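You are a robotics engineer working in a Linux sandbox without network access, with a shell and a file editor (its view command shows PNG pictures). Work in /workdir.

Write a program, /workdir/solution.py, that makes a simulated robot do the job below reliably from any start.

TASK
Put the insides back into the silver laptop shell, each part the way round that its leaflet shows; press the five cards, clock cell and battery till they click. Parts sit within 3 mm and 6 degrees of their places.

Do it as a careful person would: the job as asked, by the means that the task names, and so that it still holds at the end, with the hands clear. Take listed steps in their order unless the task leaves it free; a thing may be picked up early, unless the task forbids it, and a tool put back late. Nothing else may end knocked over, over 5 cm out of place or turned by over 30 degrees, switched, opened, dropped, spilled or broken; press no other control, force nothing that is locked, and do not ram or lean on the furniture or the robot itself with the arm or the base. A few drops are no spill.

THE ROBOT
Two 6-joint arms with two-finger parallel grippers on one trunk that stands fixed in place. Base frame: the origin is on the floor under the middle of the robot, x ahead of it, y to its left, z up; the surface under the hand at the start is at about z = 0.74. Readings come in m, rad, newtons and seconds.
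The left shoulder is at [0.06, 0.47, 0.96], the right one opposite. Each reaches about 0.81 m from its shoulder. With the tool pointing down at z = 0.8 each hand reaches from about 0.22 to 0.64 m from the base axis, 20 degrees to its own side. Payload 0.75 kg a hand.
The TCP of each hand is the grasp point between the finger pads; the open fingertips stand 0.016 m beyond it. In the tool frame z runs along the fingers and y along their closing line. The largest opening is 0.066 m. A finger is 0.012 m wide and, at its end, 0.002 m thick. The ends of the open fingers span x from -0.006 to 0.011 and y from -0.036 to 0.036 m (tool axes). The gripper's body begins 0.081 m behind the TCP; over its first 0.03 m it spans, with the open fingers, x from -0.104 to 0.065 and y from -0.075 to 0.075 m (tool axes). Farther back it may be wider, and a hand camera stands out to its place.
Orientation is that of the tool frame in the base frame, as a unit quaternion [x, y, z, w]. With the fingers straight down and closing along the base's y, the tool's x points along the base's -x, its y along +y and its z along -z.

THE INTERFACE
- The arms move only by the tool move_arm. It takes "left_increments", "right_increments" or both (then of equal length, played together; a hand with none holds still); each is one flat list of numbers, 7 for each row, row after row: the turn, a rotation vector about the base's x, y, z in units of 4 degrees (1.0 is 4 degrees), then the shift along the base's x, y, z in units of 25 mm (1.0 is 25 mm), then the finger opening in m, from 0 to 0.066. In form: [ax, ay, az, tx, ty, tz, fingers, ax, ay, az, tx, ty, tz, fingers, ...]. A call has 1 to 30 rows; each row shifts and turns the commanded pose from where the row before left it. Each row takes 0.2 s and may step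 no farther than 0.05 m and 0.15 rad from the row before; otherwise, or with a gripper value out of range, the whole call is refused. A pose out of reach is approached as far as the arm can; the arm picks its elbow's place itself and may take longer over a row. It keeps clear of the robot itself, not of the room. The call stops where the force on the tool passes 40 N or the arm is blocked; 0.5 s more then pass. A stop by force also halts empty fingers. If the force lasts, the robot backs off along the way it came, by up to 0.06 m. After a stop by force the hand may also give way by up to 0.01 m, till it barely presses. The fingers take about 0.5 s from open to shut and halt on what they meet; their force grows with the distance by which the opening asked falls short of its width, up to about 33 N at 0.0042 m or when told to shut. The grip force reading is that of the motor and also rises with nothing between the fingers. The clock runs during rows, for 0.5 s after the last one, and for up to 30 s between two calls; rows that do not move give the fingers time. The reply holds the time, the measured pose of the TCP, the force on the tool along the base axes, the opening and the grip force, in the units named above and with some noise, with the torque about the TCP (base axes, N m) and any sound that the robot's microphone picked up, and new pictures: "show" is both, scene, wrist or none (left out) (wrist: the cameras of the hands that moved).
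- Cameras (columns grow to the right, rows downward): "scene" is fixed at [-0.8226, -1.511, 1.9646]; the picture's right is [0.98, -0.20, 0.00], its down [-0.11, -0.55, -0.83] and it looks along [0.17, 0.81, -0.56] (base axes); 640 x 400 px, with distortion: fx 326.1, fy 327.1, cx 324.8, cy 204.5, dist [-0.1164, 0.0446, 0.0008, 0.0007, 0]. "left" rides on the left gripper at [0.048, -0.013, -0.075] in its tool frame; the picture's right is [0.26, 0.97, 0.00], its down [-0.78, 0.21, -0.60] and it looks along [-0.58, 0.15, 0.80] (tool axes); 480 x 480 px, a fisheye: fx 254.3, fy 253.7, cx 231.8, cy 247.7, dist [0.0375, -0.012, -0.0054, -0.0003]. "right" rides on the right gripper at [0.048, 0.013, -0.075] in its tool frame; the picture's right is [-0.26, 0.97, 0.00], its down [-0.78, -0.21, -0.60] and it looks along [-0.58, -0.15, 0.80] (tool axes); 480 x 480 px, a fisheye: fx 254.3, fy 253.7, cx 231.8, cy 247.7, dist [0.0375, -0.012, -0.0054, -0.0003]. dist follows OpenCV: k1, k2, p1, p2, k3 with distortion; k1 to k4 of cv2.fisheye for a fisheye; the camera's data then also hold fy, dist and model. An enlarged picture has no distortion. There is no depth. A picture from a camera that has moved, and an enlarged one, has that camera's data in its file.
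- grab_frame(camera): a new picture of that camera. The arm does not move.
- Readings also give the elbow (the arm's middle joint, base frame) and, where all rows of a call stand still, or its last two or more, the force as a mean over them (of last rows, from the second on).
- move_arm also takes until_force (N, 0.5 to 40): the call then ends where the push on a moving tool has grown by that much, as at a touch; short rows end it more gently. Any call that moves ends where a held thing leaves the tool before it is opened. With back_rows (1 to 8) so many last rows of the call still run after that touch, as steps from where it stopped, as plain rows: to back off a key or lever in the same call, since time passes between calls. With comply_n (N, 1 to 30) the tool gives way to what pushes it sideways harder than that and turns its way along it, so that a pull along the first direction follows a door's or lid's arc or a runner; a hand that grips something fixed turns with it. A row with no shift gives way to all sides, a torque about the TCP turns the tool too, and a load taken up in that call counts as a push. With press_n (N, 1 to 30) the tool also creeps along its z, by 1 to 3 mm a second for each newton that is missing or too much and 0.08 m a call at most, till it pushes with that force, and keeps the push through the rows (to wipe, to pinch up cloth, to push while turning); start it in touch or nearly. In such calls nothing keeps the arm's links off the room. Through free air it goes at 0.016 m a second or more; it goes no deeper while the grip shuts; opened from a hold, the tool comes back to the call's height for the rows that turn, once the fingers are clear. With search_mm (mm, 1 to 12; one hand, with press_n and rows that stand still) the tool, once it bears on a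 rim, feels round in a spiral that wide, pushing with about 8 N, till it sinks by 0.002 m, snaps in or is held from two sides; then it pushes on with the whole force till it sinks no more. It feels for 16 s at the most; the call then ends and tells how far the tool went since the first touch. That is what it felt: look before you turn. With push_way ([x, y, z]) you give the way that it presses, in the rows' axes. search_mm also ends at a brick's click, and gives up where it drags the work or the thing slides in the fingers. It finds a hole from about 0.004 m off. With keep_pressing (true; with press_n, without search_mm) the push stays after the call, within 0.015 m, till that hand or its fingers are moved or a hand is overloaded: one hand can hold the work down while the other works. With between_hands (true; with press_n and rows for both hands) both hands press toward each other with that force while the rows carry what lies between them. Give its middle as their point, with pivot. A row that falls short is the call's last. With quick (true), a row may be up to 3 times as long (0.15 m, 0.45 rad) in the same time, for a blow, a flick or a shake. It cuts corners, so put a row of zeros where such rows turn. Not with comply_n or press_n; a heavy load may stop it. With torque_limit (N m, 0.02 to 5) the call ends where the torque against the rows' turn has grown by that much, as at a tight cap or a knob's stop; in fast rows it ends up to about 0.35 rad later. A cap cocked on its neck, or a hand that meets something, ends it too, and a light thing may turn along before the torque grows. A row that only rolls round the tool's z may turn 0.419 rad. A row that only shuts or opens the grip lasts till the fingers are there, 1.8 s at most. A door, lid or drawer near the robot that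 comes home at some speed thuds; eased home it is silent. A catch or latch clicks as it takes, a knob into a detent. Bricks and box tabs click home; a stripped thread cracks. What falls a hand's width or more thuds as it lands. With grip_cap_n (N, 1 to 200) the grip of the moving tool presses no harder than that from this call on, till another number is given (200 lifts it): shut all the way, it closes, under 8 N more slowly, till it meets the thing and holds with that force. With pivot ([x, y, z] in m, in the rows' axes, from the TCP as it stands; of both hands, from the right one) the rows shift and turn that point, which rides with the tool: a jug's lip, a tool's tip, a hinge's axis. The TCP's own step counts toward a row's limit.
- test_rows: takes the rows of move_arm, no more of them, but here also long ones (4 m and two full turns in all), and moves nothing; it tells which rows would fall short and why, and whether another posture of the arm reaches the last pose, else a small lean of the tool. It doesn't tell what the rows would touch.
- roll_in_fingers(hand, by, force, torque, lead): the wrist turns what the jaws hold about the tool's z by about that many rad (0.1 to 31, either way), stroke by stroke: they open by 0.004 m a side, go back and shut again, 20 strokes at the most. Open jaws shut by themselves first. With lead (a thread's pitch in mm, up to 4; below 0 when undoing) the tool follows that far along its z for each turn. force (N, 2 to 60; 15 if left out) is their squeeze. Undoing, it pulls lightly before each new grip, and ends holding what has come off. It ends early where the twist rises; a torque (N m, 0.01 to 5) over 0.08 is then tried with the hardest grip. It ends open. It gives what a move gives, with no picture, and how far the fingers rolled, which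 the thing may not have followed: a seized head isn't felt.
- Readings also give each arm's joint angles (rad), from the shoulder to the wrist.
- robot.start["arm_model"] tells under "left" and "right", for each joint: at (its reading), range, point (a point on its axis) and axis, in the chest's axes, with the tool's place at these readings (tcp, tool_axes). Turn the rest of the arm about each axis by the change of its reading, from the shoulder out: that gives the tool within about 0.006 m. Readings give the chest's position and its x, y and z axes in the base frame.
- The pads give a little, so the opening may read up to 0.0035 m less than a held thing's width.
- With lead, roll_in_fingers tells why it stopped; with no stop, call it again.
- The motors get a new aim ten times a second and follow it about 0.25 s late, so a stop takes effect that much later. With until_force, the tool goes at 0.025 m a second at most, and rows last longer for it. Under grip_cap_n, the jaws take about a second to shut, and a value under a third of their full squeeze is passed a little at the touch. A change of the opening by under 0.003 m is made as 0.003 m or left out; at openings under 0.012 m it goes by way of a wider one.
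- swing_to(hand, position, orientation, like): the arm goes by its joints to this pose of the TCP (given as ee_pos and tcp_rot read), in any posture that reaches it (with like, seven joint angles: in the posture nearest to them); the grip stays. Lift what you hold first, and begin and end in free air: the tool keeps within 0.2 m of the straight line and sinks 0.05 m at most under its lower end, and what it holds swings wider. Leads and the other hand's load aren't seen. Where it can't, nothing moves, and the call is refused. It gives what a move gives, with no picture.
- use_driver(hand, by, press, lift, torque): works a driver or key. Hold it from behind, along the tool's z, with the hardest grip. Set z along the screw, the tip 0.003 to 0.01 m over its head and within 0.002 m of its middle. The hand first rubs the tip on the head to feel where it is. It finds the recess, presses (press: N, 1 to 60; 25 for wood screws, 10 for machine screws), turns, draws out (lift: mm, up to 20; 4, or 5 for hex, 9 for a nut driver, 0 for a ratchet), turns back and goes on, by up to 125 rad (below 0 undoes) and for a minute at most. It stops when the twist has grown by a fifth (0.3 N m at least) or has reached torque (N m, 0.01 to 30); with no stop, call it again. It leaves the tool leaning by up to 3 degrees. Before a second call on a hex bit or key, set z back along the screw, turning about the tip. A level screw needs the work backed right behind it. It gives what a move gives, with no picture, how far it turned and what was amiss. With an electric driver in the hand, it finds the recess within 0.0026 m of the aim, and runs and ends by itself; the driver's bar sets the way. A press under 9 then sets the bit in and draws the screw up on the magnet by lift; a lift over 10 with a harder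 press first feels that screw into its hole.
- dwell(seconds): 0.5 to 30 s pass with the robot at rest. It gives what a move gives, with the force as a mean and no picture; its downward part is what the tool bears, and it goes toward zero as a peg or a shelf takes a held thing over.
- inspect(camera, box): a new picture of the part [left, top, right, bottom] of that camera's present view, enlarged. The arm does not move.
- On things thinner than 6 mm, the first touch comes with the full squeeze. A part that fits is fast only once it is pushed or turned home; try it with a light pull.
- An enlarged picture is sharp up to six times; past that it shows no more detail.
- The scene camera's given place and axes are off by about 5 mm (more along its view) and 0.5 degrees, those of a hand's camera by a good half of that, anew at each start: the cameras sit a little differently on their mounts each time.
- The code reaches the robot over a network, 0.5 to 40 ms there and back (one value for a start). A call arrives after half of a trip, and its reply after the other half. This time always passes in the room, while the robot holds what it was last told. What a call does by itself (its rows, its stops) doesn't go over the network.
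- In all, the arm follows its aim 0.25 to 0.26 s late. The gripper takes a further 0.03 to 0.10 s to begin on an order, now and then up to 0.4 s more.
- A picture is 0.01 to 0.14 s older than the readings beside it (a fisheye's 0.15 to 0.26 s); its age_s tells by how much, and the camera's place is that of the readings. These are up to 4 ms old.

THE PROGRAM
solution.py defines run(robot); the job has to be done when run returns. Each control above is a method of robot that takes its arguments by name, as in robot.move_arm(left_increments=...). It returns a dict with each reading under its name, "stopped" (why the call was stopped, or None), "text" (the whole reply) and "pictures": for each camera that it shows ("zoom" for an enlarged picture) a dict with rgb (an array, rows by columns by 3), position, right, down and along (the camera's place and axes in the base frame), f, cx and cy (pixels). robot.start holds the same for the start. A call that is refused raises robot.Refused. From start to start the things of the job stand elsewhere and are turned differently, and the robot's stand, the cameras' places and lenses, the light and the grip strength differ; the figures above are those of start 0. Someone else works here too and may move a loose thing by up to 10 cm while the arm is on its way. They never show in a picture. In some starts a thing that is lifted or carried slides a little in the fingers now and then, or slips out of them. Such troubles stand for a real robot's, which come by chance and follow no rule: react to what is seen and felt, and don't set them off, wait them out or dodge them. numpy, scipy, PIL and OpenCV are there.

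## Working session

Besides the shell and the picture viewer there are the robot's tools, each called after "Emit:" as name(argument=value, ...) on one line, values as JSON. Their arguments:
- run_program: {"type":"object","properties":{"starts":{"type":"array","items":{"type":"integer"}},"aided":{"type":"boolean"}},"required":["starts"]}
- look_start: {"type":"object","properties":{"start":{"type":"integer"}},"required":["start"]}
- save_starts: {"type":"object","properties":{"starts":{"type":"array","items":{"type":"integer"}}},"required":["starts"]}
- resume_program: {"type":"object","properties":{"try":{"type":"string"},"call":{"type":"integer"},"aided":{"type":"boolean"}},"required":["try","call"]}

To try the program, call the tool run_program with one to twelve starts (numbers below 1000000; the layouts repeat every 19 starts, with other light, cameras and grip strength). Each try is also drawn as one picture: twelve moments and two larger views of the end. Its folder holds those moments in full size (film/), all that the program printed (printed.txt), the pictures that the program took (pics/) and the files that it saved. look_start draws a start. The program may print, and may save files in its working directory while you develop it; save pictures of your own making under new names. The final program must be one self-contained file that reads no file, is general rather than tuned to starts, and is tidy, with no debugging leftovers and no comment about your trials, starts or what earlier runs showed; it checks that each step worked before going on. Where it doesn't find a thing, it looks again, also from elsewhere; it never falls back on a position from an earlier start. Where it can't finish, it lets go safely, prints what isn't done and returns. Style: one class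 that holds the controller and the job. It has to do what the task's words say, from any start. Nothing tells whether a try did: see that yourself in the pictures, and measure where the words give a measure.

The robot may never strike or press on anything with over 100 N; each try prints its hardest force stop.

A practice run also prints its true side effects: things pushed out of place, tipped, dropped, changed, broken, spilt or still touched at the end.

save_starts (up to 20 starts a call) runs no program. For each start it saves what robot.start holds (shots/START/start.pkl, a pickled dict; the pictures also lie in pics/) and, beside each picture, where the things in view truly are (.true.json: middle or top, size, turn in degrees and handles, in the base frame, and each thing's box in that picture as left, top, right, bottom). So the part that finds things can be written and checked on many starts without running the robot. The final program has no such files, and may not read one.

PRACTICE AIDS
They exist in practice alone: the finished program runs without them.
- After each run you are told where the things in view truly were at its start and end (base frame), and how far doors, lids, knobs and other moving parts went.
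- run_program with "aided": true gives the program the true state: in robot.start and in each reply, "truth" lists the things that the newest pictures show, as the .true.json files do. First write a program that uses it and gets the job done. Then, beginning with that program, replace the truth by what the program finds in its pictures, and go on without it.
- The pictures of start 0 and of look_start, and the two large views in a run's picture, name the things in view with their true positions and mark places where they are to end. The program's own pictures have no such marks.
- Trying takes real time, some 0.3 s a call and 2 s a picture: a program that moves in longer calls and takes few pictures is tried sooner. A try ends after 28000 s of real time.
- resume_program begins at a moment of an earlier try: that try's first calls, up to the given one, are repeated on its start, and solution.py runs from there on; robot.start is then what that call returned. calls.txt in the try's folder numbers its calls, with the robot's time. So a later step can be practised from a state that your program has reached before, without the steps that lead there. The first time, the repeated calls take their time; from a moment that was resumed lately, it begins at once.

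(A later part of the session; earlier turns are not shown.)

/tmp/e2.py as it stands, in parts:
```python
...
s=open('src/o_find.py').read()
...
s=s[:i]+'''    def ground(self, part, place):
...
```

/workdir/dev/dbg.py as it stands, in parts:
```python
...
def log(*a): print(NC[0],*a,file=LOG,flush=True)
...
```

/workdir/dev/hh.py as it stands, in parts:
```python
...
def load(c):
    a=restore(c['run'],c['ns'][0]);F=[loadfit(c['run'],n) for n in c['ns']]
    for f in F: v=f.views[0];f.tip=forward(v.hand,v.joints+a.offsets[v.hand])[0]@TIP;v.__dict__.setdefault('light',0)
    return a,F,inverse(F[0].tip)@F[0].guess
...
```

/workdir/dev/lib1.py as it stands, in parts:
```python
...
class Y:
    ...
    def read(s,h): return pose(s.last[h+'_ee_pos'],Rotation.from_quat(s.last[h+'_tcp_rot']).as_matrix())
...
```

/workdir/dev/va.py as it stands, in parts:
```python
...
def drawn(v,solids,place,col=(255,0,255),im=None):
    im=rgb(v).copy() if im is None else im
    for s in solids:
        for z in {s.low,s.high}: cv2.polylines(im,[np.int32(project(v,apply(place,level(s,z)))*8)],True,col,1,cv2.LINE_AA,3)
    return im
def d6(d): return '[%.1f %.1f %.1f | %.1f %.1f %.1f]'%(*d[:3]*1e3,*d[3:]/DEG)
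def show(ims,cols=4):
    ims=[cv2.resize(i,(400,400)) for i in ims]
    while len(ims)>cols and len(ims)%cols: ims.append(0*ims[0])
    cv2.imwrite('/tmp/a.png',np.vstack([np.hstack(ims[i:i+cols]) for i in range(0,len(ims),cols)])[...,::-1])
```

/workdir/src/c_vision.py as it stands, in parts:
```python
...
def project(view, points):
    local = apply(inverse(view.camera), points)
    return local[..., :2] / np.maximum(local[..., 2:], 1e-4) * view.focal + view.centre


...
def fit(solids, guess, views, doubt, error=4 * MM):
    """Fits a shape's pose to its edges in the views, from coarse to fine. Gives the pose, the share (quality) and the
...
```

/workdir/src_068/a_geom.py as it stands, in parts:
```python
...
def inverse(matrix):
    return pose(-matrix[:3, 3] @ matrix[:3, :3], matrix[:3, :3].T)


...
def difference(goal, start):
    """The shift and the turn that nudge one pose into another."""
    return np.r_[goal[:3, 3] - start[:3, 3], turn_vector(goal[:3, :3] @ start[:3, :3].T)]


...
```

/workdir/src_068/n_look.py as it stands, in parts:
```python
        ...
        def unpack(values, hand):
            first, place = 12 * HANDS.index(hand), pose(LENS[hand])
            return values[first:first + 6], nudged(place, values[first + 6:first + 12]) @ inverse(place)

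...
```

```bash
cd /workdir && cat > /tmp/f.py <<'E'
exec(open('dev/va.py').read())
import sys,glob
ims=[]
for spec in sys.argv[1:]:
    run,ns=spec.split(':');a,b=run.split('_')
    for n in ns.split(','):
        fs=sorted(glob.glob('runs/%s_start%s/fit%04d_*.pkl'%(a,b,int(n))),key=lambda s:int(s.split('_')[-1][:-4]))
        L=[pickle.load(open(f,'rb')) for f in fs];L=[l for l in L if l[1] not in('?','shell','board')]
        nc,k,V,solids,guess,p,doubt,err=L[0]
        for v in V:
            v=unpack(v) if 'unpack' in globals() else v
            im=drawn(v,solids,p,(0,255,0));x,y=np.int32(project(v,p[:3,3]));im=np.pad(im,((150,150),(150,150),(0,0)))[y:y+300,x:x+300].copy()
            cv2.putText(im,'%s:%s %s'%(b,n,k),(2,12),0,.45,(255,0,255));ims.append(im)
while len(ims)%5: ims.append(0*ims[0])
cv2.imwrite('/tmp/a.png',np.vstack([np.hstack(ims[i:i+5]) for i in range(0,len(ims),5)])[...,::-1])
E
cat dev/va.py | head -40; python3 /tmp/f.py 069_209:1134,1257,1400,1589,1726
```

```text
# viewat(a,run,n): the view that the program took at (or just before) call n
exec(open('dev/mo.py').read().replace("__name__=='__main__'","False"))
TAPES={}
def tape(run):
    if run not in TAPES:
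        f=open(run+'/tape.pkl','rb');T=[pickle.load(f)]
        while True:
            try: T.append(pickle.load(f))
            except Exception: break
        TAPES[run]=T
    return TAPES[run]
def viewat(a,run,n,point=None,size=.1):
    T=tape(run)
    while T[n][0]!='inspect': n-=1
    m=n
    while T[m][0]!='move_arm' or isinstance(T[m][2],str): m-=1
    hand=T[n][1]['camera'];a.reading=T[m][2];a.robot=SimpleNamespace(inspect=lambda **k:T[n][2])
    a.truth=T[n][2].get('truth')
    return a.snapshot(hand,a.tip(hand)[:3,3]-UP*.1 if point is None else point,size)
def rgb(v): return np.clip(np.exp(v.image[...,:3])-14,0,255).astype(np.uint8)
def drawn(v,solids,place,col=(255,0,255),im=None):
    im=rgb(v).copy() if im is None else im
    for s in solids:
        for z in {s.low,s.high}: cv2.polylines(im,[np.int32(project(v,apply(place,level(s,z)))*8)],True,col,1,cv2.LINE_AA,3)
    return im
def d6(d): return '[%.1f %.1f %.1f | %.1f %.1f %.1f]'%(*d[:3]*1e3,*d[3:]/DEG)
def show(ims,cols=4):
    ims=[cv2.resize(i,(400,400)) for i in ims]
    while len(ims)>cols and len(ims)%cols: ims.append(0*ims[0])
    cv2.imwrite('/tmp/a.png',np.vstack([np.hstack(ims[i:i+cols]) for i in range(0,len(ims),cols)])[...,::-1])Traceback (most recent call last):
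  File "/tmp/f.py", line 12, in <module>
    im=drawn(v,solids,p,(0,255,0));x,y=np.int32(project(v,p[:3,3]));im=np.pad(im,((150,150),(150,150),(0,0)))[y:y+300,x:x+300].copy()
  File "<string>", line 22, in drawn
  File "<string>", line 20, in rgb
AttributeError: 'dict' object has no attribute 'image'
```

```bash
cd /workdir && sed -i "s/v=unpack(v) if 'unpack' in globals() else v/v=dict(v);i,m=v['image'];v['image']=np.dstack([np.log(i+np.float32(14)),m]).astype(np.float32);v=SimpleNamespace(**v)/" /tmp/f.py && python3 /tmp/f.py 069_209:1134,1257,1400,1589,1726; sed -n 1,242p src/c_vision.py
```

```text
# ---------------------------------------------------------------------------------------------------------------------
# Views. A view is an undistorted picture, in logarithmic tones, with its camera's pose.
# Its fourth channel tells what is not hidden.

def tones(rgb):
    return np.log(np.asarray(rgb, np.float32) + 14)


def daylight(image, before):
    """How far the tones of the mat lie from its own colour; `before` where too little of it shows."""
    pixels = image[::3, ::3, :3]
    red, green, blue = np.moveaxis(pixels, 2, 0)
    mat = (blue - red > .25) & (green - red > .12) & (green > 4.3)
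    return np.median(pixels[mat], 0) - tones(COLOURS['mat']) if mat.mean() > .15 else before


def make_view(picture, camera, light, **notes):
    image = np.dstack([tones(picture['rgb']), np.ones(picture['rgb'].shape[:2], np.float32)])
    return SimpleNamespace(image=image, camera=camera, light=daylight(image, light), focal=picture['f'],
                           centre=np.array([picture['cx'], picture['cy']]), **notes)


def project(view, points):
    local = apply(inverse(view.camera), points)
    return local[..., :2] / np.maximum(local[..., 2:], 1e-4) * view.focal + view.centre


def sample(image, pixels):
    pixels = np.clip(pixels, -9, 9999).astype(np.float32)
    return cv2.remap(image, pixels[..., 0], pixels[..., 1], cv2.INTER_LINEAR)


def rectified(view, place, xs, ys):
    """The view on a grid in a plane."""
    scale = view.focal / norm(view.camera[:3, 3] - place[:3, 3])
    image = cv2.GaussianBlur(view.image, (0, 0), max(.3, .45 * (xs[1] - xs[0]) * scale))
    grid = np.dstack([*np.meshgrid(xs, ys), np.zeros((len(ys), len(xs)))])
    return sample(image, project(view, apply(place, grid)))


def bodies(solids, place):
    """The corners of each solid at a place."""
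    return [apply(place, corners([solid])) for solid in solids]


def hide(view, obstacles):
    """The view with convex bodies, given by their corners, marked as hiding what lies behind them."""
    mask = np.ones(view.image.shape[:2], np.uint8)
    for body in obstacles:
        depth = apply(inverse(view.camera), body)[:, 2:] - .015
        ahead = depth[:, 0] > 0
        if ahead.any():
            front, front_depth = body[ahead, None], depth[ahead, None]
            cuts = front + (body[~ahead] - front) * front_depth / (front_depth - depth[~ahead])
            outline = project(view, np.vstack([body[ahead], cuts.reshape(-1, 3)]))
            cv2.fillConvexPoly(mask, cv2.convexHull(np.int32(np.clip(outline, -3e4, 3e4))), 0)
    image = view.image.copy()
    image[..., 3] *= mask
    return SimpleNamespace(**{**vars(view), 'image': image})


def cast(eye, points):
    """Where the rays from the eye through the points meet the plane z = 0."""
    return eye[:2] + (points[..., :2] - eye[:2]) * eye[2] / np.maximum(eye[2] - points[..., 2:], 1e-3)


def sighted_at(view, point, z):
    """The point at a height that a view shows in the same spot as a given one."""
    eye = view.camera[:3, 3]
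    return eye + (point - eye) * (eye[2] - z) / (eye[2] - point[2])


def paint(solids, eye, origin, size, step):
    """The face seen at each cell of the plane z = 0: 2 i + 1 on top of solid i, 2 i + 2 on its side, else 0."""
    faces = np.zeros(np.ceil(size[::-1] / step).astype(int) + 1, np.int16)
    levels = sorted({z for solid in solids for z in (solid.low, solid.high)})

    def fill(points, face):
        outline = np.rint((cast(eye, points) - origin) / step * 8).astype(np.int32)
        cv2.fillConvexPoly(faces, cv2.convexHull(outline), face, shift=3)

    for below, above in zip(levels[:1] + levels, levels):
        for index, solid in enumerate(solids):
            if solid.low <= below < above <= solid.high:
                fill(np.vstack([level(solid, below), level(solid, above)]), 2 * index + 2)
        for index, solid in enumerate(solids):
            if solid.high == above:
                fill(level(solid, above), 2 * index + 1)
    return faces


# ---------------------------------------------------------------------------------------------------------------------
# Measuring a pose. The tones across each visible edge of a shape are drawn and are sought in the picture nearby.

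PROFILE = 4  # Steps to either side of an edge.


def edges(solids):
    """Start, end and solid of all level edges, and whether each is an upper one."""
    rings = [(level(solid, z), index, z == solid.high)
             for index, solid in enumerate(solids) for z in dict.fromkeys((solid.high, solid.low))]
    return (np.vstack([ring for ring, _, _ in rings]),
            np.vstack([np.roll(ring, -1, 0) for ring, _, _ in rings]),
            np.concatenate([[index] * len(ring) for ring, index, _ in rings]),
            np.concatenate([[upper] * len(ring) for ring, _, upper in rings]))


def visible_edges(solids, place, view, step):
    """Points on the edges that a view shows: each with its normal, its solid and the faces seen across it."""
    start, end, owner, upper = edges(solids)
    length = norm(end - start)
    ends = np.cumsum(length)
    at = np.arange(step, ends[-1], np.clip(ends[-1] / 1200, 2 * step, 7 * step))
    edge = np.searchsorted(ends, at)
    points = start[edge] + (end - start)[edge] * (1 - (ends[edge] - at) / length[edge])[:, None]
    normals, owner = np.cross(unit(end - start), UP)[edge], owner[edge]

    eye = apply(inverse(place), view.camera[:3, 3])
    clear = sample(view.image[..., 3], project(view, apply(place, points))[None])[0] > .99
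    facing = upper[edge] | (((eye - points) * normals).sum(1) > 0)
    steep = norm(eye - points) < 2.5 * (eye[2] - points[:, 2])
    points, normals, owner = (values[clear & facing & steep] for values in (points, normals, owner))
    if len(points) < 8:
        return None

    spots = cast(eye, points)
    origin = spots.min(0) - (PROFILE + 3) * step
    canvas = paint(solids, eye, origin, np.ptp(spots, axis=0) + (2 * PROFILE + 6) * step, step / 3)
    thirds = np.arange(-3 * PROFILE - 3, 3 * PROFILE + 4)
    cells = np.rint((spots - origin)[:, None] * 3 / step + thirds[:, None] * normals[:, None, :2]).astype(int)
    faces = canvas[cells[..., 1], cells[..., 0]]
    own = (faces[:, 3 * PROFILE + 1] - 1) // 2 == owner
    return [values[own] for values in (points, normals, owner, faces)] if own.sum() >= 8 else None


def draw_profiles(solids, faces, real, light):
    """The tones to expect across edges, and which edges belong to bare metal.
    The brightness, the background and what the metal mirrors are taken from the real tones round about."""
    reach = real.shape[1] // 2 - PROFILE
    palette = tones([(0, 0, 0)] + [np.multiply(COLOURS[solid.colour], shade) for solid in solids for shade in (1, .45)])
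    plain = palette[faces]
    tops = faces[:, 3:-3:3] % 2 == 1
    gain = np.median((real[:, reach:-reach, :3] - plain[:, 3:-3:3])[tops], 0) if tops.any() else np.zeros(3)
    tint = gain - light - np.mean(gain - light)
    lit = np.float32(plain + (gain - tint * max(0, 1 - .12 / (norm(tint) + 1e-6))))

    mirrors = np.array([False] + [solid.colour == 'metal' for solid in solids for _ in SIDES])[faces]
    sheen = plain + (np.median(real[:, :reach + 2, :3].mean(2), 1)[:, None] - plain.mean(2))[..., None]
    background = (faces == 0) | mirrors & (faces % 2 == 0)
    drawn = np.where(mirrors[..., None], sheen, lit)
    drawn = np.where(background[..., None], real[:, -3:, :3].mean(1)[:, None], drawn)
    return gaussian_filter1d(drawn, 2.6, axis=1)[:, 3:-3:3], mirrors.any(1)


def match_edges(solids, place, view, step, reach):
    """For points on the visible edges: how well the picture agrees at each shift across the edge, in steps,
    how a small motion of the shape would shift each point, and the solid that it belongs to."""
    visible = visible_edges(solids, place, view, step)
    if not visible:
        return None
    points, normals, owner, faces = visible
    eye = apply(inverse(place), view.camera[:3, 3])

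    pixel = np.median(norm(eye - points)) / view.focal
    image = cv2.GaussianBlur(view.image, (0, 0), max(.5, .7 * step / pixel))
    shifts = np.arange(-reach - PROFILE, reach + PROFILE + 1)
    lines = np.c_[cast(eye, points), np.zeros(len(points))][:, None] + shifts[:, None] * normals[:, None] * step
    along = np.cross(normals, UP)[:, None] * step
    real = np.mean([sample(image, project(view, apply(place, lines + along * side))) for side in (-1, 0, 1)], 0)
    drawn, metal = draw_profiles(solids, faces, real, view.light)

    taper = np.hanning(2 * PROFILE + 2)[1:-1]
    expected = np.diff(drawn, axis=1)
    found = sliding_window_view(np.diff(real[..., :3], axis=1), 2 * PROFILE, axis=1)
    contrast = np.einsum('ntc,ntc,t->n', expected, expected, taper)[:, None]
    energy = np.einsum('nkct,nkct,t->nk', found, found, taper)
    overlap = np.einsum('ntc,nkct,t->nk', expected, found, taper)
    scores = overlap / np.sqrt((contrast + 1e-6) * (energy + .03 * contrast + 4e-4))
    clear = sliding_window_view(real[..., 3], 2 * PROFILE + 1, axis=1)[..., 1:-1].min(2) > .95
    keep = clear[:, reach] & (contrast[:, 0] > np.where(metal, .003, .012))
    if keep.sum() < 8:
        return None

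    depth = eye[2] - points[:, 2:]
    pull = (normals + UP * ((points - eye) * normals).sum(1)[:, None] / depth) * eye[2] / depth / step
    return (scores * clear)[keep], np.c_[pull, np.cross(points, pull)][keep], owner[keep]


def pick_peaks(scores, expected, spread):
    """The best shift near the expected one in each row of scores, and its score."""
    reach, rows = scores.shape[1] // 2, np.arange(len(scores))
    before, middle, after = scores[:, :-2], scores[:, 1:-1], scores[:, 2:]
    bend = np.maximum(4 * middle - 2 * before - 2 * after, 1e-6)
    shifts = np.arange(1 - reach, reach) + np.clip((after - before) / bend, -.5, .5)
    peaks = np.where((middle >= before) & (middle > after), np.maximum(middle, 0), 0)
    best = np.argmax(peaks ** 3 / (1 + ((shifts - expected[:, None]) / spread) ** 2), 1)
    return shifts[rows, best], peaks[rows, best]


def best_slide(scores, rows, doubt):
    """The shift and turn in the plane, out of a lattice of them, that brings the most edges into agreement."""
    reach = scores.shape[1] // 2
    span = np.minimum(reach / np.maximum(np.percentile(np.abs(rows), 90, axis=0), 1e-9), 2.5 * doubt)
    lattice = np.mgrid[-1:1:13j, -1:1:13j, 0:1, 0:1, 0:1, -1:1:9j].reshape(6, -1).T * span
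    shifts = np.clip(np.rint(lattice @ rows.T).astype(int), -reach - 1, reach + 1)
    gains = np.pad(np.maximum(scores, 0) ** 3, ((0, 0), (1, 1)))[np.arange(len(rows)), shifts + reach + 1]
    return lattice[np.argmax(gains.sum(1) - np.square(lattice / doubt).sum(1) / 2)]


def fit(solids, guess, views, doubt, error=4 * MM):
    """Fits a shape's pose to its edges in the views, from coarse to fine. Gives the pose, the share (quality) and the
    count of the edge points that agree with it, and the information that they hold.
    `doubt` is the guess's spread along and about its own axes. Of a very tall shape only the top is fitted."""
    if solids[0].high > .1:
        top = flat(0, 0, solids[0].high)
        found = fit(moved(solids[1:], inverse(top)), guess @ top, views, doubt, error)
        found.pose = found.pose @ inverse(top)
        return found
    finest = max(.2 * MM, min(1.25 * apply(inverse(guess), view.camera[:3, 3])[2] / view.focal for view in views))
    coarsest = max(error / 8, finest)
    steps = np.geomspace(coarsest, finest, int(np.log(coarsest / finest) / np.log(2.2) + 1.9))
    place, prior = guess, np.diag(1 / np.square(doubt))
    for stage, step in enumerate([coarsest, *steps[1:], finest]):
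        matches = [match for view in views if (match := match_edges(solids, place, view, step, 6 if stage else 10))]
        if not matches:
            return SimpleNamespace(pose=guess, quality=0, count=0, information=np.zeros((6, 6)))
        scores, rows, owner = map(np.concatenate, zip(*matches))
        back = difference(inverse(place) @ guess, np.eye(4))
        change = np.zeros(6) if stage else best_slide(scores, rows, np.array(doubt))
        for spread in (3, 3, 2, 2, 1.5, 1, .8, .8):
            shifts, peaks = pick_peaks(scores, rows @ change, spread)
            misses = (shifts - rows @ change) / spread
            weights = np.clip(2 * peaks - .7, 0, 1) / (1 + misses ** 2) ** 2 / (2 + len(rows) / 100)
            information = rows.T * weights @ rows
            change = np.linalg.solve(information + prior, rows.T * weights @ shifts + prior @ back)
        place = place @ nudged(np.eye(4), change)
    agrees = (peaks > .55) & (np.abs(shifts - rows @ change) < 1.8)
    votes = 1 / np.sqrt(np.bincount(owner)[owner] + 4)
    quality = agrees @ votes / votes.sum()
    return SimpleNamespace(pose=place, quality=quality, count=agrees.sum(), information=information)
```

View /tmp/a.png

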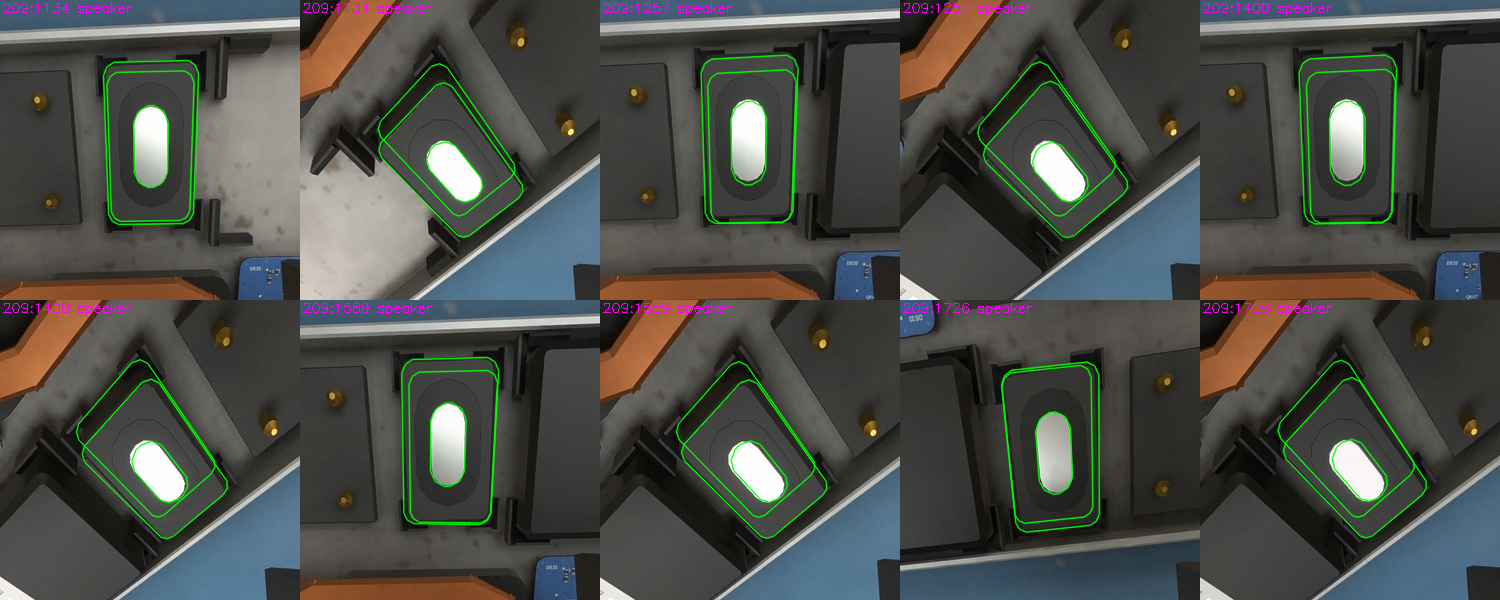

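```bash
cd /workdir && grep -E "^(1132|1134|1254|1257|1359|1361|1365|1367|1397|1400|1554|1556|158[5-9]|172[2-6]) " runs/069_start209/log.txt | grep fit; cat > /tmp/g.py <<'E'
exec(open('dev/va.py').read())
import sys,glob
ims=[]
for spec in sys.argv[1:]:
    run,ns=spec.split(':');a,b=run.split('_')
    for n in ns.split(','):
        fs=sorted(glob.glob('runs/%s_start%s/fit%04d_*.pkl'%(a,b,int(n))),key=lambda s:int(s.split('_')[-1][:-4]))
        L=[pickle.load(open(f,'rb')) for f in fs];L=[l for l in L if l[1] in('?','shell','board')]
        nc,k,V,solids,guess,p,doubt,err=L[-1]
        for v in V:
            v=dict(v);i,m=v['image'];v['image']=np.dstack([np.log(i+np.float32(14)),m]).astype(np.float32);v=SimpleNamespace(**v)
            im=drawn(v,solids,p,(0,255,0));im[~m]=im[~m]//2
            cv2.putText(im,'%s:%s %s'%(b,n,k),(2,12),0,.45,(255,0,255));ims.append(cv2.resize(im,(640,640)))
cv2.imwrite('/tmp/a.png',np.hstack(ims)[...,::-1])
E
python3 /tmp/g.py 069_209:1257,1361; cat src/n_look.py | sed -n 1,75p
```

```text
1132      fit ? q0.58 n263 [0.0 -0.2 -0.6 | -0.0 0.0 0.1] z-0.9
1132      fit speaker q0.91 n127 [0.5 -0.1 1.4 | 1.1 -0.7 -0.2] z-738.6
1132      fit speaker q0.91 n125 [-0.3 0.1 1.9 | 1.0 -0.3 -0.3] z-738.7
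1134      fit ? q0.57 n238 [0.5 0.1 -0.4 | -0.0 0.1 -0.0] z-0.7
1134      fit speaker q0.86 n298 [0.5 0.2 0.7 | 3.3 -0.9 -0.9] z-739.3
1134      fit speaker q0.84 n302 [0.0 0.3 -0.8 | 2.0 -0.2 -0.6] z-739.3
1254      fit ? q0.51 n267 [0.5 0.7 -0.2 | 0.0 -0.1 -0.4] z-0.4
1254      fit speaker q0.90 n122 [0.5 -0.2 1.3 | 1.0 -0.1 0.1] z-738.7
1254      fit speaker q0.90 n122 [-0.0 -0.4 1.2 | 1.2 -0.2 0.9] z-738.8
1257      fit ? q0.41 n207 [-0.9 0.0 0.7 | 0.0 -0.1 0.1] z0.4
1257      fit speaker q0.74 n260 [-0.5 1.7 3.8 | 7.6 3.7 -0.1] z-736.2
1257      fit speaker q0.71 n252 [-0.8 2.0 2.6 | 6.4 3.4 -0.1] z-736.1
1257      fit speaker q0.63 n226 [-4.0 -0.5 1.5 | -0.6 2.6 -0.1] z-737.2
1257      fit speaker q0.65 n225 [2.6 -0.2 2.2 | 0.4 3.0 -0.5] z-736.5
1257      fit speaker q0.74 n260 [-1.0 -1.7 2.1 | 4.0 4.8 -0.7] z-736.6
1257      fit speaker q0.76 n255 [-1.0 3.2 2.0 | -0.1 4.6 -0.4] z-736.7
1359      fit ? q0.60 n355 [-0.0 -0.6 0.3 | 0.0 -0.1 -0.0] z0.1
1359      fit speaker q0.98 n118 [0.5 -0.6 0.8 | 0.3 -0.7 0.4] z-739.2
1359      fit speaker q0.99 n117 [0.7 -0.2 0.9 | 0.5 -0.0 0.6] z-739.3
1361      fit ? q0.40 n201 [-0.6 -0.4 0.7 | 0.0 -0.1 0.2] z0.4
1361      fit ? q0.47 n219 [-0.5 -0.7 1.2 | 0.1 -0.0 0.3] z0.9
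1365      fit ? q0.57 n315 [0.3 0.2 -0.0 | 0.0 -0.1 -0.3] z-0.3
1365      fit speaker q0.98 n118 [0.4 -0.4 0.6 | 0.9 -0.2 0.5] z-739.4
1365      fit speaker q0.98 n118 [0.7 0.5 0.9 | 0.8 -0.1 0.6] z-739.4
1367      fit ? q0.43 n212 [-1.0 -0.4 0.9 | 0.1 -0.1 0.1] z0.6
1367      fit speaker q0.81 n287 [-0.7 0.3 1.3 | 5.4 4.7 -1.3] z-738.7
1367      fit speaker q0.70 n254 [-0.9 1.6 2.2 | 5.9 3.9 -1.3] z-737.2
1367      fit speaker q0.60 n203 [-3.5 -0.4 2.1 | -0.4 -0.7 -0.5] z-737.3
1367      fit speaker q0.58 n209 [2.5 -0.4 2.3 | -0.3 3.8 -1.0] z-737.1
1367      fit speaker q0.81 n280 [-1.0 -1.8 2.2 | 6.4 4.7 -0.9] z-737.1
1367      fit speaker q0.52 n212 [-1.0 -0.5 0.7 | 3.1 4.4 -1.4] z-738.8
1397      fit ? q0.53 n270 [0.6 0.6 0.3 | 0.0 -0.0 -0.3] z0.0
1397      fit speaker q0.89 n125 [0.6 -0.2 1.0 | 1.2 0.1 -0.1] z-739.0
1397      fit speaker q0.89 n125 [1.3 -0.4 1.0 | 1.3 0.3 1.0] z-739.0
1400      fit ? q0.43 n210 [-1.1 -0.2 0.9 | 0.0 -0.0 -0.0] z0.6
1400      fit speaker q0.69 n254 [-0.4 1.7 3.9 | 7.5 3.5 -0.2] z-736.1
1400      fit speaker q0.72 n266 [-0.9 2.0 3.0 | 6.7 2.8 -0.4] z-736.0
1400      fit speaker q0.53 n189 [-3.5 -0.8 1.4 | -0.8 -0.2 0.4] z-737.7
1400      fit speaker q0.62 n229 [2.5 -0.3 2.4 | 0.1 3.7 -0.6] z-736.6
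1400      fit speaker q0.78 n267 [-1.0 -1.7 2.3 | 4.4 4.0 -0.6] z-736.7
1400      fit speaker q0.45 n173 [-0.2 -0.8 0.1 | 2.7 1.0 -0.1] z-739.0
1554      fit ? q0.57 n319 [1.8 -0.1 0.0 | 0.0 -0.0 -0.5] z-0.3
1554      fit speaker q0.97 n119 [-0.4 0.1 0.2 | -1.5 0.4 0.5] z-739.8
1554      fit speaker q0.97 n118 [-0.7 -0.5 0.5 | -0.8 0.3 0.5] z-739.5
1556      fit ? q0.51 n242 [0.2 0.3 -0.3 | 0.1 -0.1 0.0] z-0.6
1556      fit speaker q0.81 n272 [-0.4 -0.2 0.6 | -4.3 0.6 -0.4] z-739.4
1556      fit speaker q0.79 n270 [-0.1 -0.3 0.6 | -2.6 0.4 -0.7] z-739.3
1586      fit ? q0.55 n272 [0.7 0.7 -0.1 | 0.1 -0.0 -0.4] z-0.4
1586      fit speaker q0.90 n126 [-0.4 0.0 1.6 | -1.4 0.2 -0.1] z-738.4
1586      fit speaker q0.90 n126 [-0.1 0.2 1.6 | -1.5 0.3 0.2] z-738.4
1589      fit ? q0.45 n225 [-0.8 -0.2 0.9 | 0.1 -0.1 0.1] z0.7
1589      fit speaker q0.78 n292 [0.7 -0.8 2.0 | -6.1 -4.7 -1.2] z-738.0
1589      fit speaker q0.77 n302 [1.0 -0.9 0.7 | -5.1 -4.8 -1.1] z-737.7
1724      fit ? q0.61 n350 [0.4 0.7 0.1 | 0.0 -0.1 -0.6] z-0.1
1724      fit speaker q0.97 n116 [-0.4 0.4 0.7 | -0.9 -0.1 0.6] z-739.3
1724      fit speaker q0.99 n115 [-0.8 -0.5 1.2 | -0.7 0.2 0.5] z-739.4
1726      fit ? q0.44 n223 [-1.0 -0.9 0.7 | 0.1 -0.0 0.2] z0.5
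1726      fit speaker q0.79 n279 [0.7 -0.3 1.6 | -5.6 -4.5 -1.1] z-738.4
1726      fit speaker q0.77 n279 [1.1 -1.0 1.1 | -5.7 -4.5 -1.8] z-738.3

    # Looking and calibrating.

    def lens(self, hand, picture):
        """The pose of a picture's camera relative to the fingertips, before calibration."""
        axes = np.transpose([picture['right'], picture['down'], picture['along']])
        return pose(LENS[hand], forward(hand, self.joints(hand))[0][:3, :3].T @ axes)

    def snapshot(self, hand, point, size):
        """An enlarged view round a point from where the hand is now."""
        (focal, centre, lens), tip = self.optics[hand], self.tip(hand)
        ray = apply(inverse(tip @ self.mount[hand] @ lens), point)
        half = np.clip(focal * np.arctan(size / 2 / norm(ray)), 45, 200)
        middle = np.clip(centre + unit(ray[:2]) * focal * np.arctan2(norm(ray[:2]), ray[2]), half, 480 - half)
        frame = [int(edge) for edge in (*(middle - half), *(middle + half))]
        picture = self.robot.inspect(camera=hand, box=frame)['pictures']['zoom']
        given = self.lens(hand, picture)
        view = make_view(picture, tip @ self.mount[hand] @ given, self.light[hand],
                         hand=hand, joints=self.joints(hand), given=given, point=point, size=size)
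        self.light[hand] = view.light
        return hide(view, fingers(tip, self.reading[hand + '_finger_gap'], self.blur[hand]))

    def look(self, point, size, hands=HANDS, wish=None, tilt=.15):
        """Moves a hand's camera over a point and takes a view, as steeply as it can or else nearest to `wish`:
        a heading, from straight out, and a lean in degrees. The line of sight lies at `tilt` to the fingers."""
        options, floor = [], max(self.table + .058, self.ceiling(point, .16) - .015)
        headings, leans = np.radians([0, 35, -35, 70, -70, 105, -105, 140, -140]), np.radians([-20, -8, 5, 18, 30, 42])
        for hand, heading, lean in product(hands, headings, leans):
            outward = np.arctan2(*(point - SHOULDER[hand])[1::-1])
            axes = tool_axes(outward + heading, lean)
            ray = axes @ (-np.sin(tilt), 0, np.cos(tilt))
            position = point - axes @ LENS[hand] - ray * max(.12, size * .9)
            tip = pose(position + ray / ray[2] * max(0, floor - position[2]), axes)
            if not self.allowed(hand, tip, .05) or self.brushes(hand, [tip]):
                continue
            if wish:
                cost = norm(turn_vector(axes @ tool_axes(outward + wish[0] * DEG, wish[1] * DEG).T))
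            else:
                cost = np.arccos(-ray[2]) + .1 * norm(self.solve(hand, tip) - self.joints(hand))
            options.append((cost, hand, tip))
        if not options:
            raise RuntimeError('no place to look from')
        _, hand, tip = min(options, key=lambda option: option[0])
        self.travel(hand, tip, wait=3, opening=WIDEST)
        return self.snapshot(hand, point, size)

    def find_shell(self, hand):
        """A first view of the whole shell, sought from one place after another, and the shell's fit in it."""
        for spot in ((.39, .04), (.45, -.1), (.45, .18), (.3, 0)):
            view = self.look(np.array([*spot, self.table + .006]), .42, [hand], tilt=.1)
            fits = [fit(SHAPES['shell'], flat(x, y, self.table, yaw + half), [view], [.02] * 3 + [.06] * 3, .025)
                    for _, x, y, yaw in search('shell', survey(view, view.point, .33, .003), 3) for half in (0, np.pi)]
            best = max(fits, key=merit)
            if best.quality > .65 and best.count > 120:
                return view, best
        raise RuntimeError('the shell was not found')

    def calibrate(self):
        """Finds the shell, the joints' offsets and the cameras' mounts from views of the shell in many postures."""
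        sightings, errors = [], np.zeros(len(ERROR_SPREAD))
        for hand in HANDS:
            view, found = self.find_shell(hand)
            origin = self.shell.pose if sightings else flat(*found.pose[:2, 3], TABLE, yaw_of(found.pose))
            sightings.append((view, found))
            errors = self.adjust(sightings, np.r_[errors[:-6], np.zeros(6)], origin)
            marks = apply(self.shell.pose, LANDMARKS)
            nearest = marks[np.argsort(norm(marks - SHOULDER[hand]))]
            for mark, wish in zip(nearest[[1, 0, 2, 3, 0, 1, 0, 4, 2]], POSTURES):
                view = self.look(mark, .16, [hand], wish)
                error = 3 * MM + 2.5 * self.blur[hand]
                found = fit(SHAPES['shell'], self.shell.pose, [view], [.005] * 3 + [.02] * 3, error)
                if found.quality > .65 and found.count > 80:
                    sightings.append((view, found))
                    errors = self.adjust(sightings, errors, origin)
                    self.blur[hand] = max(.5 * MM, .65 * self.blur[hand])
```

View /tmp/a.png

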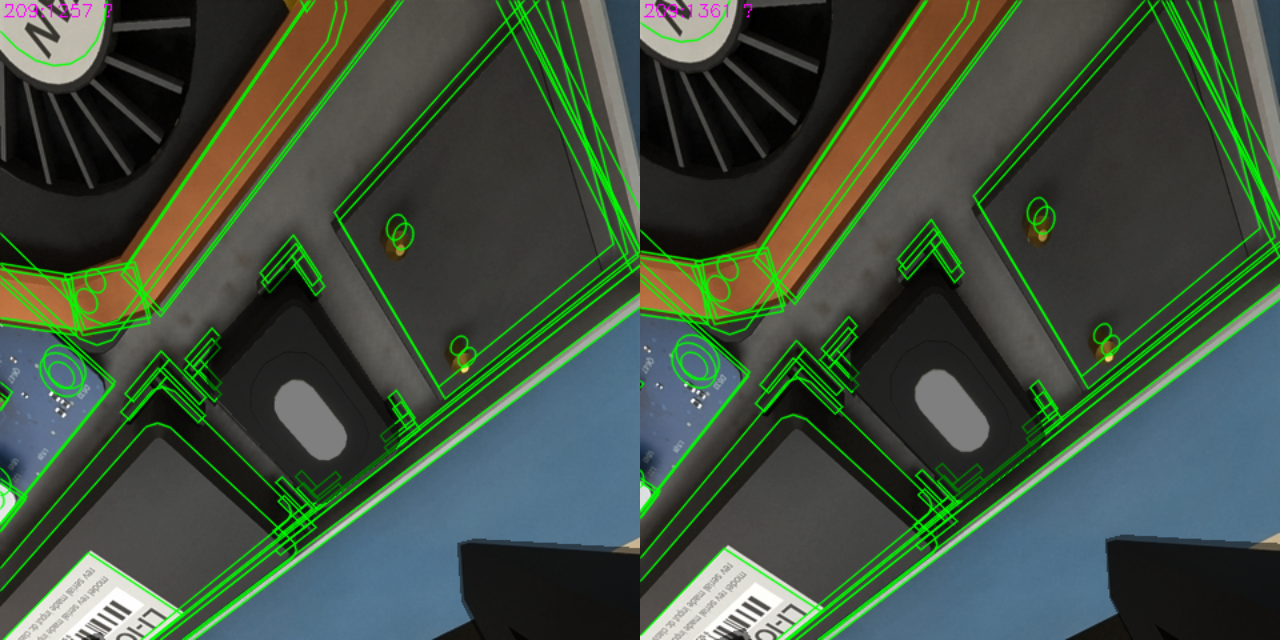

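```bash
cd /workdir && cat > /tmp/g2.py <<'E'
exec(open('dev/va.py').read())
import sys,glob
def unp(v):
    v=dict(v);i,m=v['image'];v['image']=np.dstack([np.log(i+np.float32(14)),m]).astype(np.float32);return SimpleNamespace(**v)
ims=[]
for n in (1132,1134,1254,1257,1361,1400,1589,1726):
    fs=sorted(glob.glob('runs/069_start209/fit%04d_*.pkl'%n),key=lambda s:int(s.split('_')[-1][:-4]))
    L=[pickle.load(open(f,'rb')) for f in fs];L=[l for l in L if l[1]=='?']
    nc,k,V,solids,guess,p,doubt,err=L[0];V=[unp(v) for v in V]
    for d,e in ((doubt,err),([.004,.004,.004,.02,.02,.02],.005),([.006,.006,.006,.05,.05,.05],.008)):
        f=fit(solids,guess,V,d,e);f=fit(solids,f.pose,V,d,.003) if e>err else f
        print(n,V[0].hand,'q%.2f n%d'%(f.quality,f.count),d6(difference(inverse(guess)@f.pose,np.eye(4))))
    if n in(1254,1257): ims.append(cv2.resize(drawn(V[0],solids,f.pose,(0,255,0)),(640,640)))
cv2.imwrite('/tmp/a.png',np.hstack(ims)[...,::-1])
E
python3 /tmp/g2.py; for d in runs/06[89]_*; do python3 - $d <<'E'
import sys,re,numpy as np
q=[float(m) for m in re.findall(r'fit \? q(\d\.\d+)',open(sys.argv[1]+'/log.txt').read())]
print(sys.argv[1],len(q),np.percentile(q,[0,5,25,50,75]).round(2))
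E
done
```

```text
1132 right q0.58 n263 [0.0 -0.2 -0.6 | -0.0 0.0 0.1]
1132 right q0.58 n269 [-0.0 -0.2 -0.9 | -0.4 0.4 0.2]
1132 right q0.56 n265 [-0.1 -0.3 -1.3 | -1.0 0.8 0.2]
1134 right q0.57 n238 [0.5 0.1 -0.4 | -0.0 0.1 -0.0]
1134 right q0.56 n235 [0.6 0.1 -0.6 | 0.1 0.2 0.1]
1134 right q0.56 n238 [0.6 0.1 -0.5 | -0.1 0.1 0.0]
1254 right q0.51 n267 [0.5 0.7 -0.2 | 0.0 -0.1 -0.4]
1254 right q0.55 n282 [0.6 0.8 0.5 | 0.3 -0.9 -0.3]
1254 right q0.47 n275 [1.4 0.4 2.4 | -1.0 -1.4 0.0]
1257 right q0.41 n207 [-0.9 0.0 0.7 | 0.0 -0.1 0.1]
1257 right q0.47 n222 [0.3 0.6 -0.2 | 0.6 -0.5 -0.1]
1257 right q0.42 n209 [-0.9 0.2 0.5 | 2.4 1.0 0.9]
1361 right q0.40 n201 [-0.6 -0.4 0.7 | 0.0 -0.1 0.2]
1361 right q0.44 n224 [-1.6 -2.1 3.3 | -1.1 0.1 0.3]
1361 right q0.45 n218 [-0.6 -0.5 0.8 | 1.6 0.5 0.7]
1400 right q0.43 n210 [-1.1 -0.2 0.9 | 0.0 -0.0 -0.0]
1400 right q0.49 n246 [-2.1 -1.8 3.4 | -1.0 0.1 0.1]
1400 right q0.46 n225 [-1.2 -0.3 1.1 | 1.7 0.3 0.4]
1589 right q0.45 n225 [-0.8 -0.2 0.9 | 0.1 -0.1 0.1]
1589 right q0.46 n248 [-1.8 -1.6 3.0 | -0.9 0.1 0.2]
1589 right q0.48 n255 [-1.8 -1.8 3.3 | -1.2 -0.1 -0.0]
1726 right q0.44 n223 [-1.0 -0.9 0.7 | 0.1 -0.0 0.2]
1726 right q0.46 n229 [-0.8 -1.3 1.5 | 0.8 -0.4 -0.0]
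1726 right q0.45 n215 [-1.0 -0.4 0.1 | 2.2 1.0 0.9]
runs/068_start193 103 [0.51 0.57 0.72 0.84 0.9 ]
runs/068_start197 97 [0.55 0.6  0.73 0.85 0.9 ]
runs/068_start198 99 [0.51 0.6  0.72 0.83 0.9 ]
runs/068_start202 94 [0.3  0.53 0.7  0.81 0.89]
runs/068_start205 106 [0.05 0.24 0.67 0.8  0.89]
runs/068_start206 100 [0.49 0.57 0.7  0.82 0.88]
runs/068_start207 127 [0.16 0.25 0.61 0.79 0.88]
runs/069_start209 116 [0.4  0.46 0.67 0.81 0.87]
runs/069_start210 96 [0.25 0.61 0.75 0.84 0.89]
runs/069_start211 109 [0.56 0.63 0.75 0.83 0.9 ]
runs/069_start213 103 [0.31 0.49 0.64 0.82 0.88]
runs/069_start214 95 [0.54 0.58 0.72 0.84 0.9 ]
runs/069_start215 97 [0.2  0.61 0.75 0.84 0.91]
runs/069_start218 106 [0.23 0.56 0.71 0.84 0.89]
runs/069_start219 117 [0.42 0.52 0.7  0.82 0.88]
runs/069_start220 104 [0.28 0.55 0.71 0.82 0.89]
runs/069_start222 96 [0.53 0.59 0.74 0.83 0.9 ]
runs/069_start223 100 [0.24 0.56 0.74 0.84 0.89]
runs/069_start227 101 [0.28 0.56 0.75 0.83 0.9 ]
```

View /tmp/a.png

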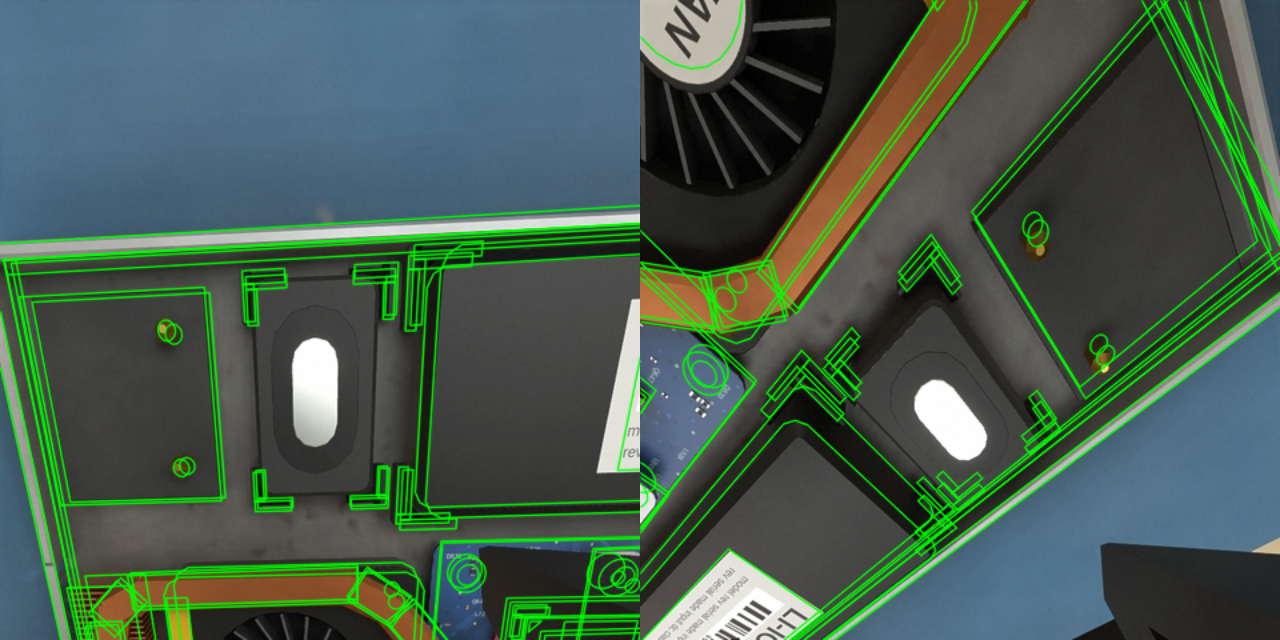

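```bash
cd /workdir && cat dev/mo.py | sed -n 1,30p; grep -n "^STEPS" -A26 src/b_models.py; grep -n "'pipe': (" -A10 src/b_models.py; grep -h "inspect pipe True" runs/06[89]*/log.txt | cut -d[ -f2 | tr -d ']|' | python3 -c "
import sys,numpy as np
a=np.loadtxt(sys.stdin);print(np.median(a,0),a.std(0))"; grep -h "inspect battery True" runs/06[89]*/log.txt | cut -c1-70 | head -20
```

```text
# mosaic of sweeps with the charted clutter: python3 dev/mo.py runs/X/V0080.pkl ...
exec(open('dev/ce.py').read())
def loadF(f):
    V,n,shell,truth=pickle.load(open(f,'rb'));out=[]
    for d in V:
        rgb,m=d['image'];out.append(SimpleNamespace(**{**d,'image':np.dstack([tones(rgb),m.astype(np.float32)])}))
    l=0
    for v in out: l=v.light=daylight(v.image,l)
    return out,n,shell,truth
def mos(V,step=.0015,x1=1.0):
    X,Y=np.meshgrid(np.arange(x1,.12,-step),np.arange(.8,-.72,-step),indexing='ij');P=np.dstack([X,Y,0*X+.748]);best=np.full(X.shape,-9.);out=np.zeros(X.shape+(3,),np.uint8)
    for v in V:
        im=sample(v.image,project(v,P));r=unit(P-v.camera[:3,3]);s=np.where(im[...,3]>.99,-r[...,2],-10);m=s>best;best[m]=s[m];out[m]=np.clip(np.exp(im[m][:,:3])-14,0,255)
    return out
if __name__=='__main__':
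    ims=[]
    for f in sys.argv[1:]:
        V,n,shell,truth=loadF(f);a=offline(0);a.shell.pose=shell;a.table=shell[2,3];a.chart(V);im=mos(V)
        px=lambda p:np.int32(np.c_[(.8-p[:,1])/.0015,(1.0-p[:,0])/.0015])
        for t in a.clutter:
            for s in t.solids[:1]+t.solids[-1:]: cv2.polylines(im,[px(s.outline)],True,(255,0,0),1)
        cv2.polylines(im,[px(a.mat[:,0])],True,(0,255,0),1);cv2.putText(im,f,(5,15),0,.5,(255,0,255));ims.append(im)
    cols=2 if len(ims)>2 else 1
    while len(ims)%cols: ims.append(0*ims[0])
    cv2.imwrite('/tmp/a.png',np.vstack([np.hstack(ims[i:i+cols]) for i in range(0,len(ims),cols)])[...,::-1])
def restore(run,n):
    st=[s for s in sorted(glob.glob(run+'/state*.pkl')) if int(s[-8:-4])<=n][-1]
    a=offline(0);d,_=pickle.load(open(st,'rb'));vars(a).update(d)
    a.shell.solids=SHAPES['shell']
    for t in a.clutter+a.bare+[p.lying for p in a.parts if p.lying]:
226:STEPS = (
227-    ('blower', 'shell', -128, 31.8, 4, 0),
228-    ('jack', 'shell', 136.6, -108.2, 4, 0),
229-    ('board', 'shell', -22.5, -25.3, 7.8, 0),
230-    ('chip', 'board', -35.5, 57.4, 5.6, 0),
231-    ('pipe', 'board', -91.5, 57.4, -2, 0),
232-    ('memory', 'board', 49.8, 47.5, 5.1, 0),
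233-    ('memory', 'board', 49.8, -40.8, 5.1, 0),
234-    ('cell', 'board', 2.7, -63, 4.5, 0),
235-    ('modem', 'board', -41.5, -63, 5.1, 0),
236-    ('radio', 'board', -41.5, -16.8, 5.1, 0),
237-    ('storage', 'board', 6.7, 57.4, 5.1, 0),
238-    ('port', 'shell', 164, -92.1, 4, 0),
239-    ('reader', 'shell', 92, -92.1, 4, 0),
240-    ('caddy', 'shell', -143, -66.2, 4, 0),
241-    ('drive', 'shell', 120.7, 1.9, 4, 180),
242-    ('speaker', 'shell', -122, 96, 4, 0),
243-    ('speaker', 'shell', 122, 96, 4, 0),
244-    ('battery', 'shell', 0, 94.8, 4, 0),
245-    ('hinge', 'shell', -161, 96.1, 9.8, 180),
246-    ('hinge', 'shell', 161, 96.1, 9.8, 0))
247-CARDS = ('memory', 'storage', 'modem', 'radio')
248-THIN = (*CARDS, 'chip', 'cell')
249-CLICKING = (*CARDS, 'cell', 'battery')
250-UNDER = {**dict.fromkeys(THIN, ['board']), 'pipe': ['blower', 'chip']}
251-
252-
197:    'pipe': (
198-        box(-59, -1, 15, 60, 0, 11.5, 'copper') + box(56, 0, 28, 28, 7.5, 10.5, 'copper')
199-        + box(56, 0, 13.7, 66, 10.5, 11.8, 'steel') + join(disc(56, j * 27, 4.4, 11.8, 11.8, 'black') for j in SIDES)
200-        + join(bar(start, end, 7.7, 11.5, 14.2, 'copper') for start, end in pairwise(
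201-            ((-59, -30.4), (-59, 20.8), (-51, 28), (-.6, 28), (9.1, 21.3), (23.1, 4.1), (34, 0), (69, 0))))),
202-}
203-
204-SHELL_HALVES = .185, .1225
205-
206-# Turns, in degrees, that make no difference to a part.
207-EQUAL_TURNS = {'speaker': (0, 180), 'cell': range(0, 360, 15)}
[ 0.75 -0.65 -1.5  -0.8  -1.2   0.5 ] [0.28540082 0.68119815 0.34783174 0.77070508 0.28492129 0.34330699]
1067    inspect battery True [-0.7 0.8 4.5 | 1.2 -2.7 0.5][-1.0 0.7 0.
1020    inspect battery True [-0.2 0.5 4.8 | -0.3 -4.3 0.8][-0.2 0.5 0
960    inspect battery True [-2.3 1.0 6.5 | -0.2 1.0 0.4][-2.3 1.0 -0.
1014    inspect battery True [-1.5 0.7 4.6 | 1.0 -3.4 0.7][-1.5 0.7 0.
974    inspect battery True [-0.7 0.9 4.1 | 1.4 -3.7 0.6][-0.9 0.7 0.0
1072    inspect battery True [-1.0 0.7 4.8 | 0.6 -2.8 0.4][-1.0 0.7 0.
1024    inspect battery True [-1.1 0.5 3.5 | 0.4 -2.4 0.6][-1.5 0.5 0.
1219    inspect battery True [1.0 1.3 8.0 | 1.6 -4.8 0.3][1.0 1.3 0.0 
1062    inspect battery True [-0.0 0.6 5.4 | 0.5 -5.1 0.5][-0.0 0.6 -0
1204    inspect battery True [-0.1 0.7 6.5 | 0.7 -5.1 0.5][-0.1 0.7 0.
1026    inspect battery True [-3.2 1.2 7.1 | 1.6 1.5 0.4][-3.2 1.2 0.0
962    inspect battery True [-0.1 0.8 4.1 | 1.3 -1.7 0.4][-0.1 0.8 0.0
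991    inspect battery True [-0.3 0.9 5.7 | 1.1 -4.7 0.6][-0.3 0.9 0.0
1275    inspect battery True [-0.3 0.7 5.4 | 0.8 -4.4 0.4][-0.3 0.7 0.
1045    inspect battery True [-1.0 0.7 4.3 | 1.0 -2.3 0.5][-1.0 0.7 0.
1275    inspect battery True [-1.2 0.8 5.8 | 0.2 -2.9 0.4][-1.5 0.9 0.
975    inspect battery True [-0.9 0.6 4.0 | 0.8 -1.1 0.6][-0.9 0.6 -0.
952    inspect battery True [-0.8 1.0 6.4 | 1.9 0.5 0.3][-0.8 1.0 -0.0
1030    inspect battery True [-1.6 0.6 4.8 | 0.5 -3.4 0.5][-1.6 0.6 -0
```

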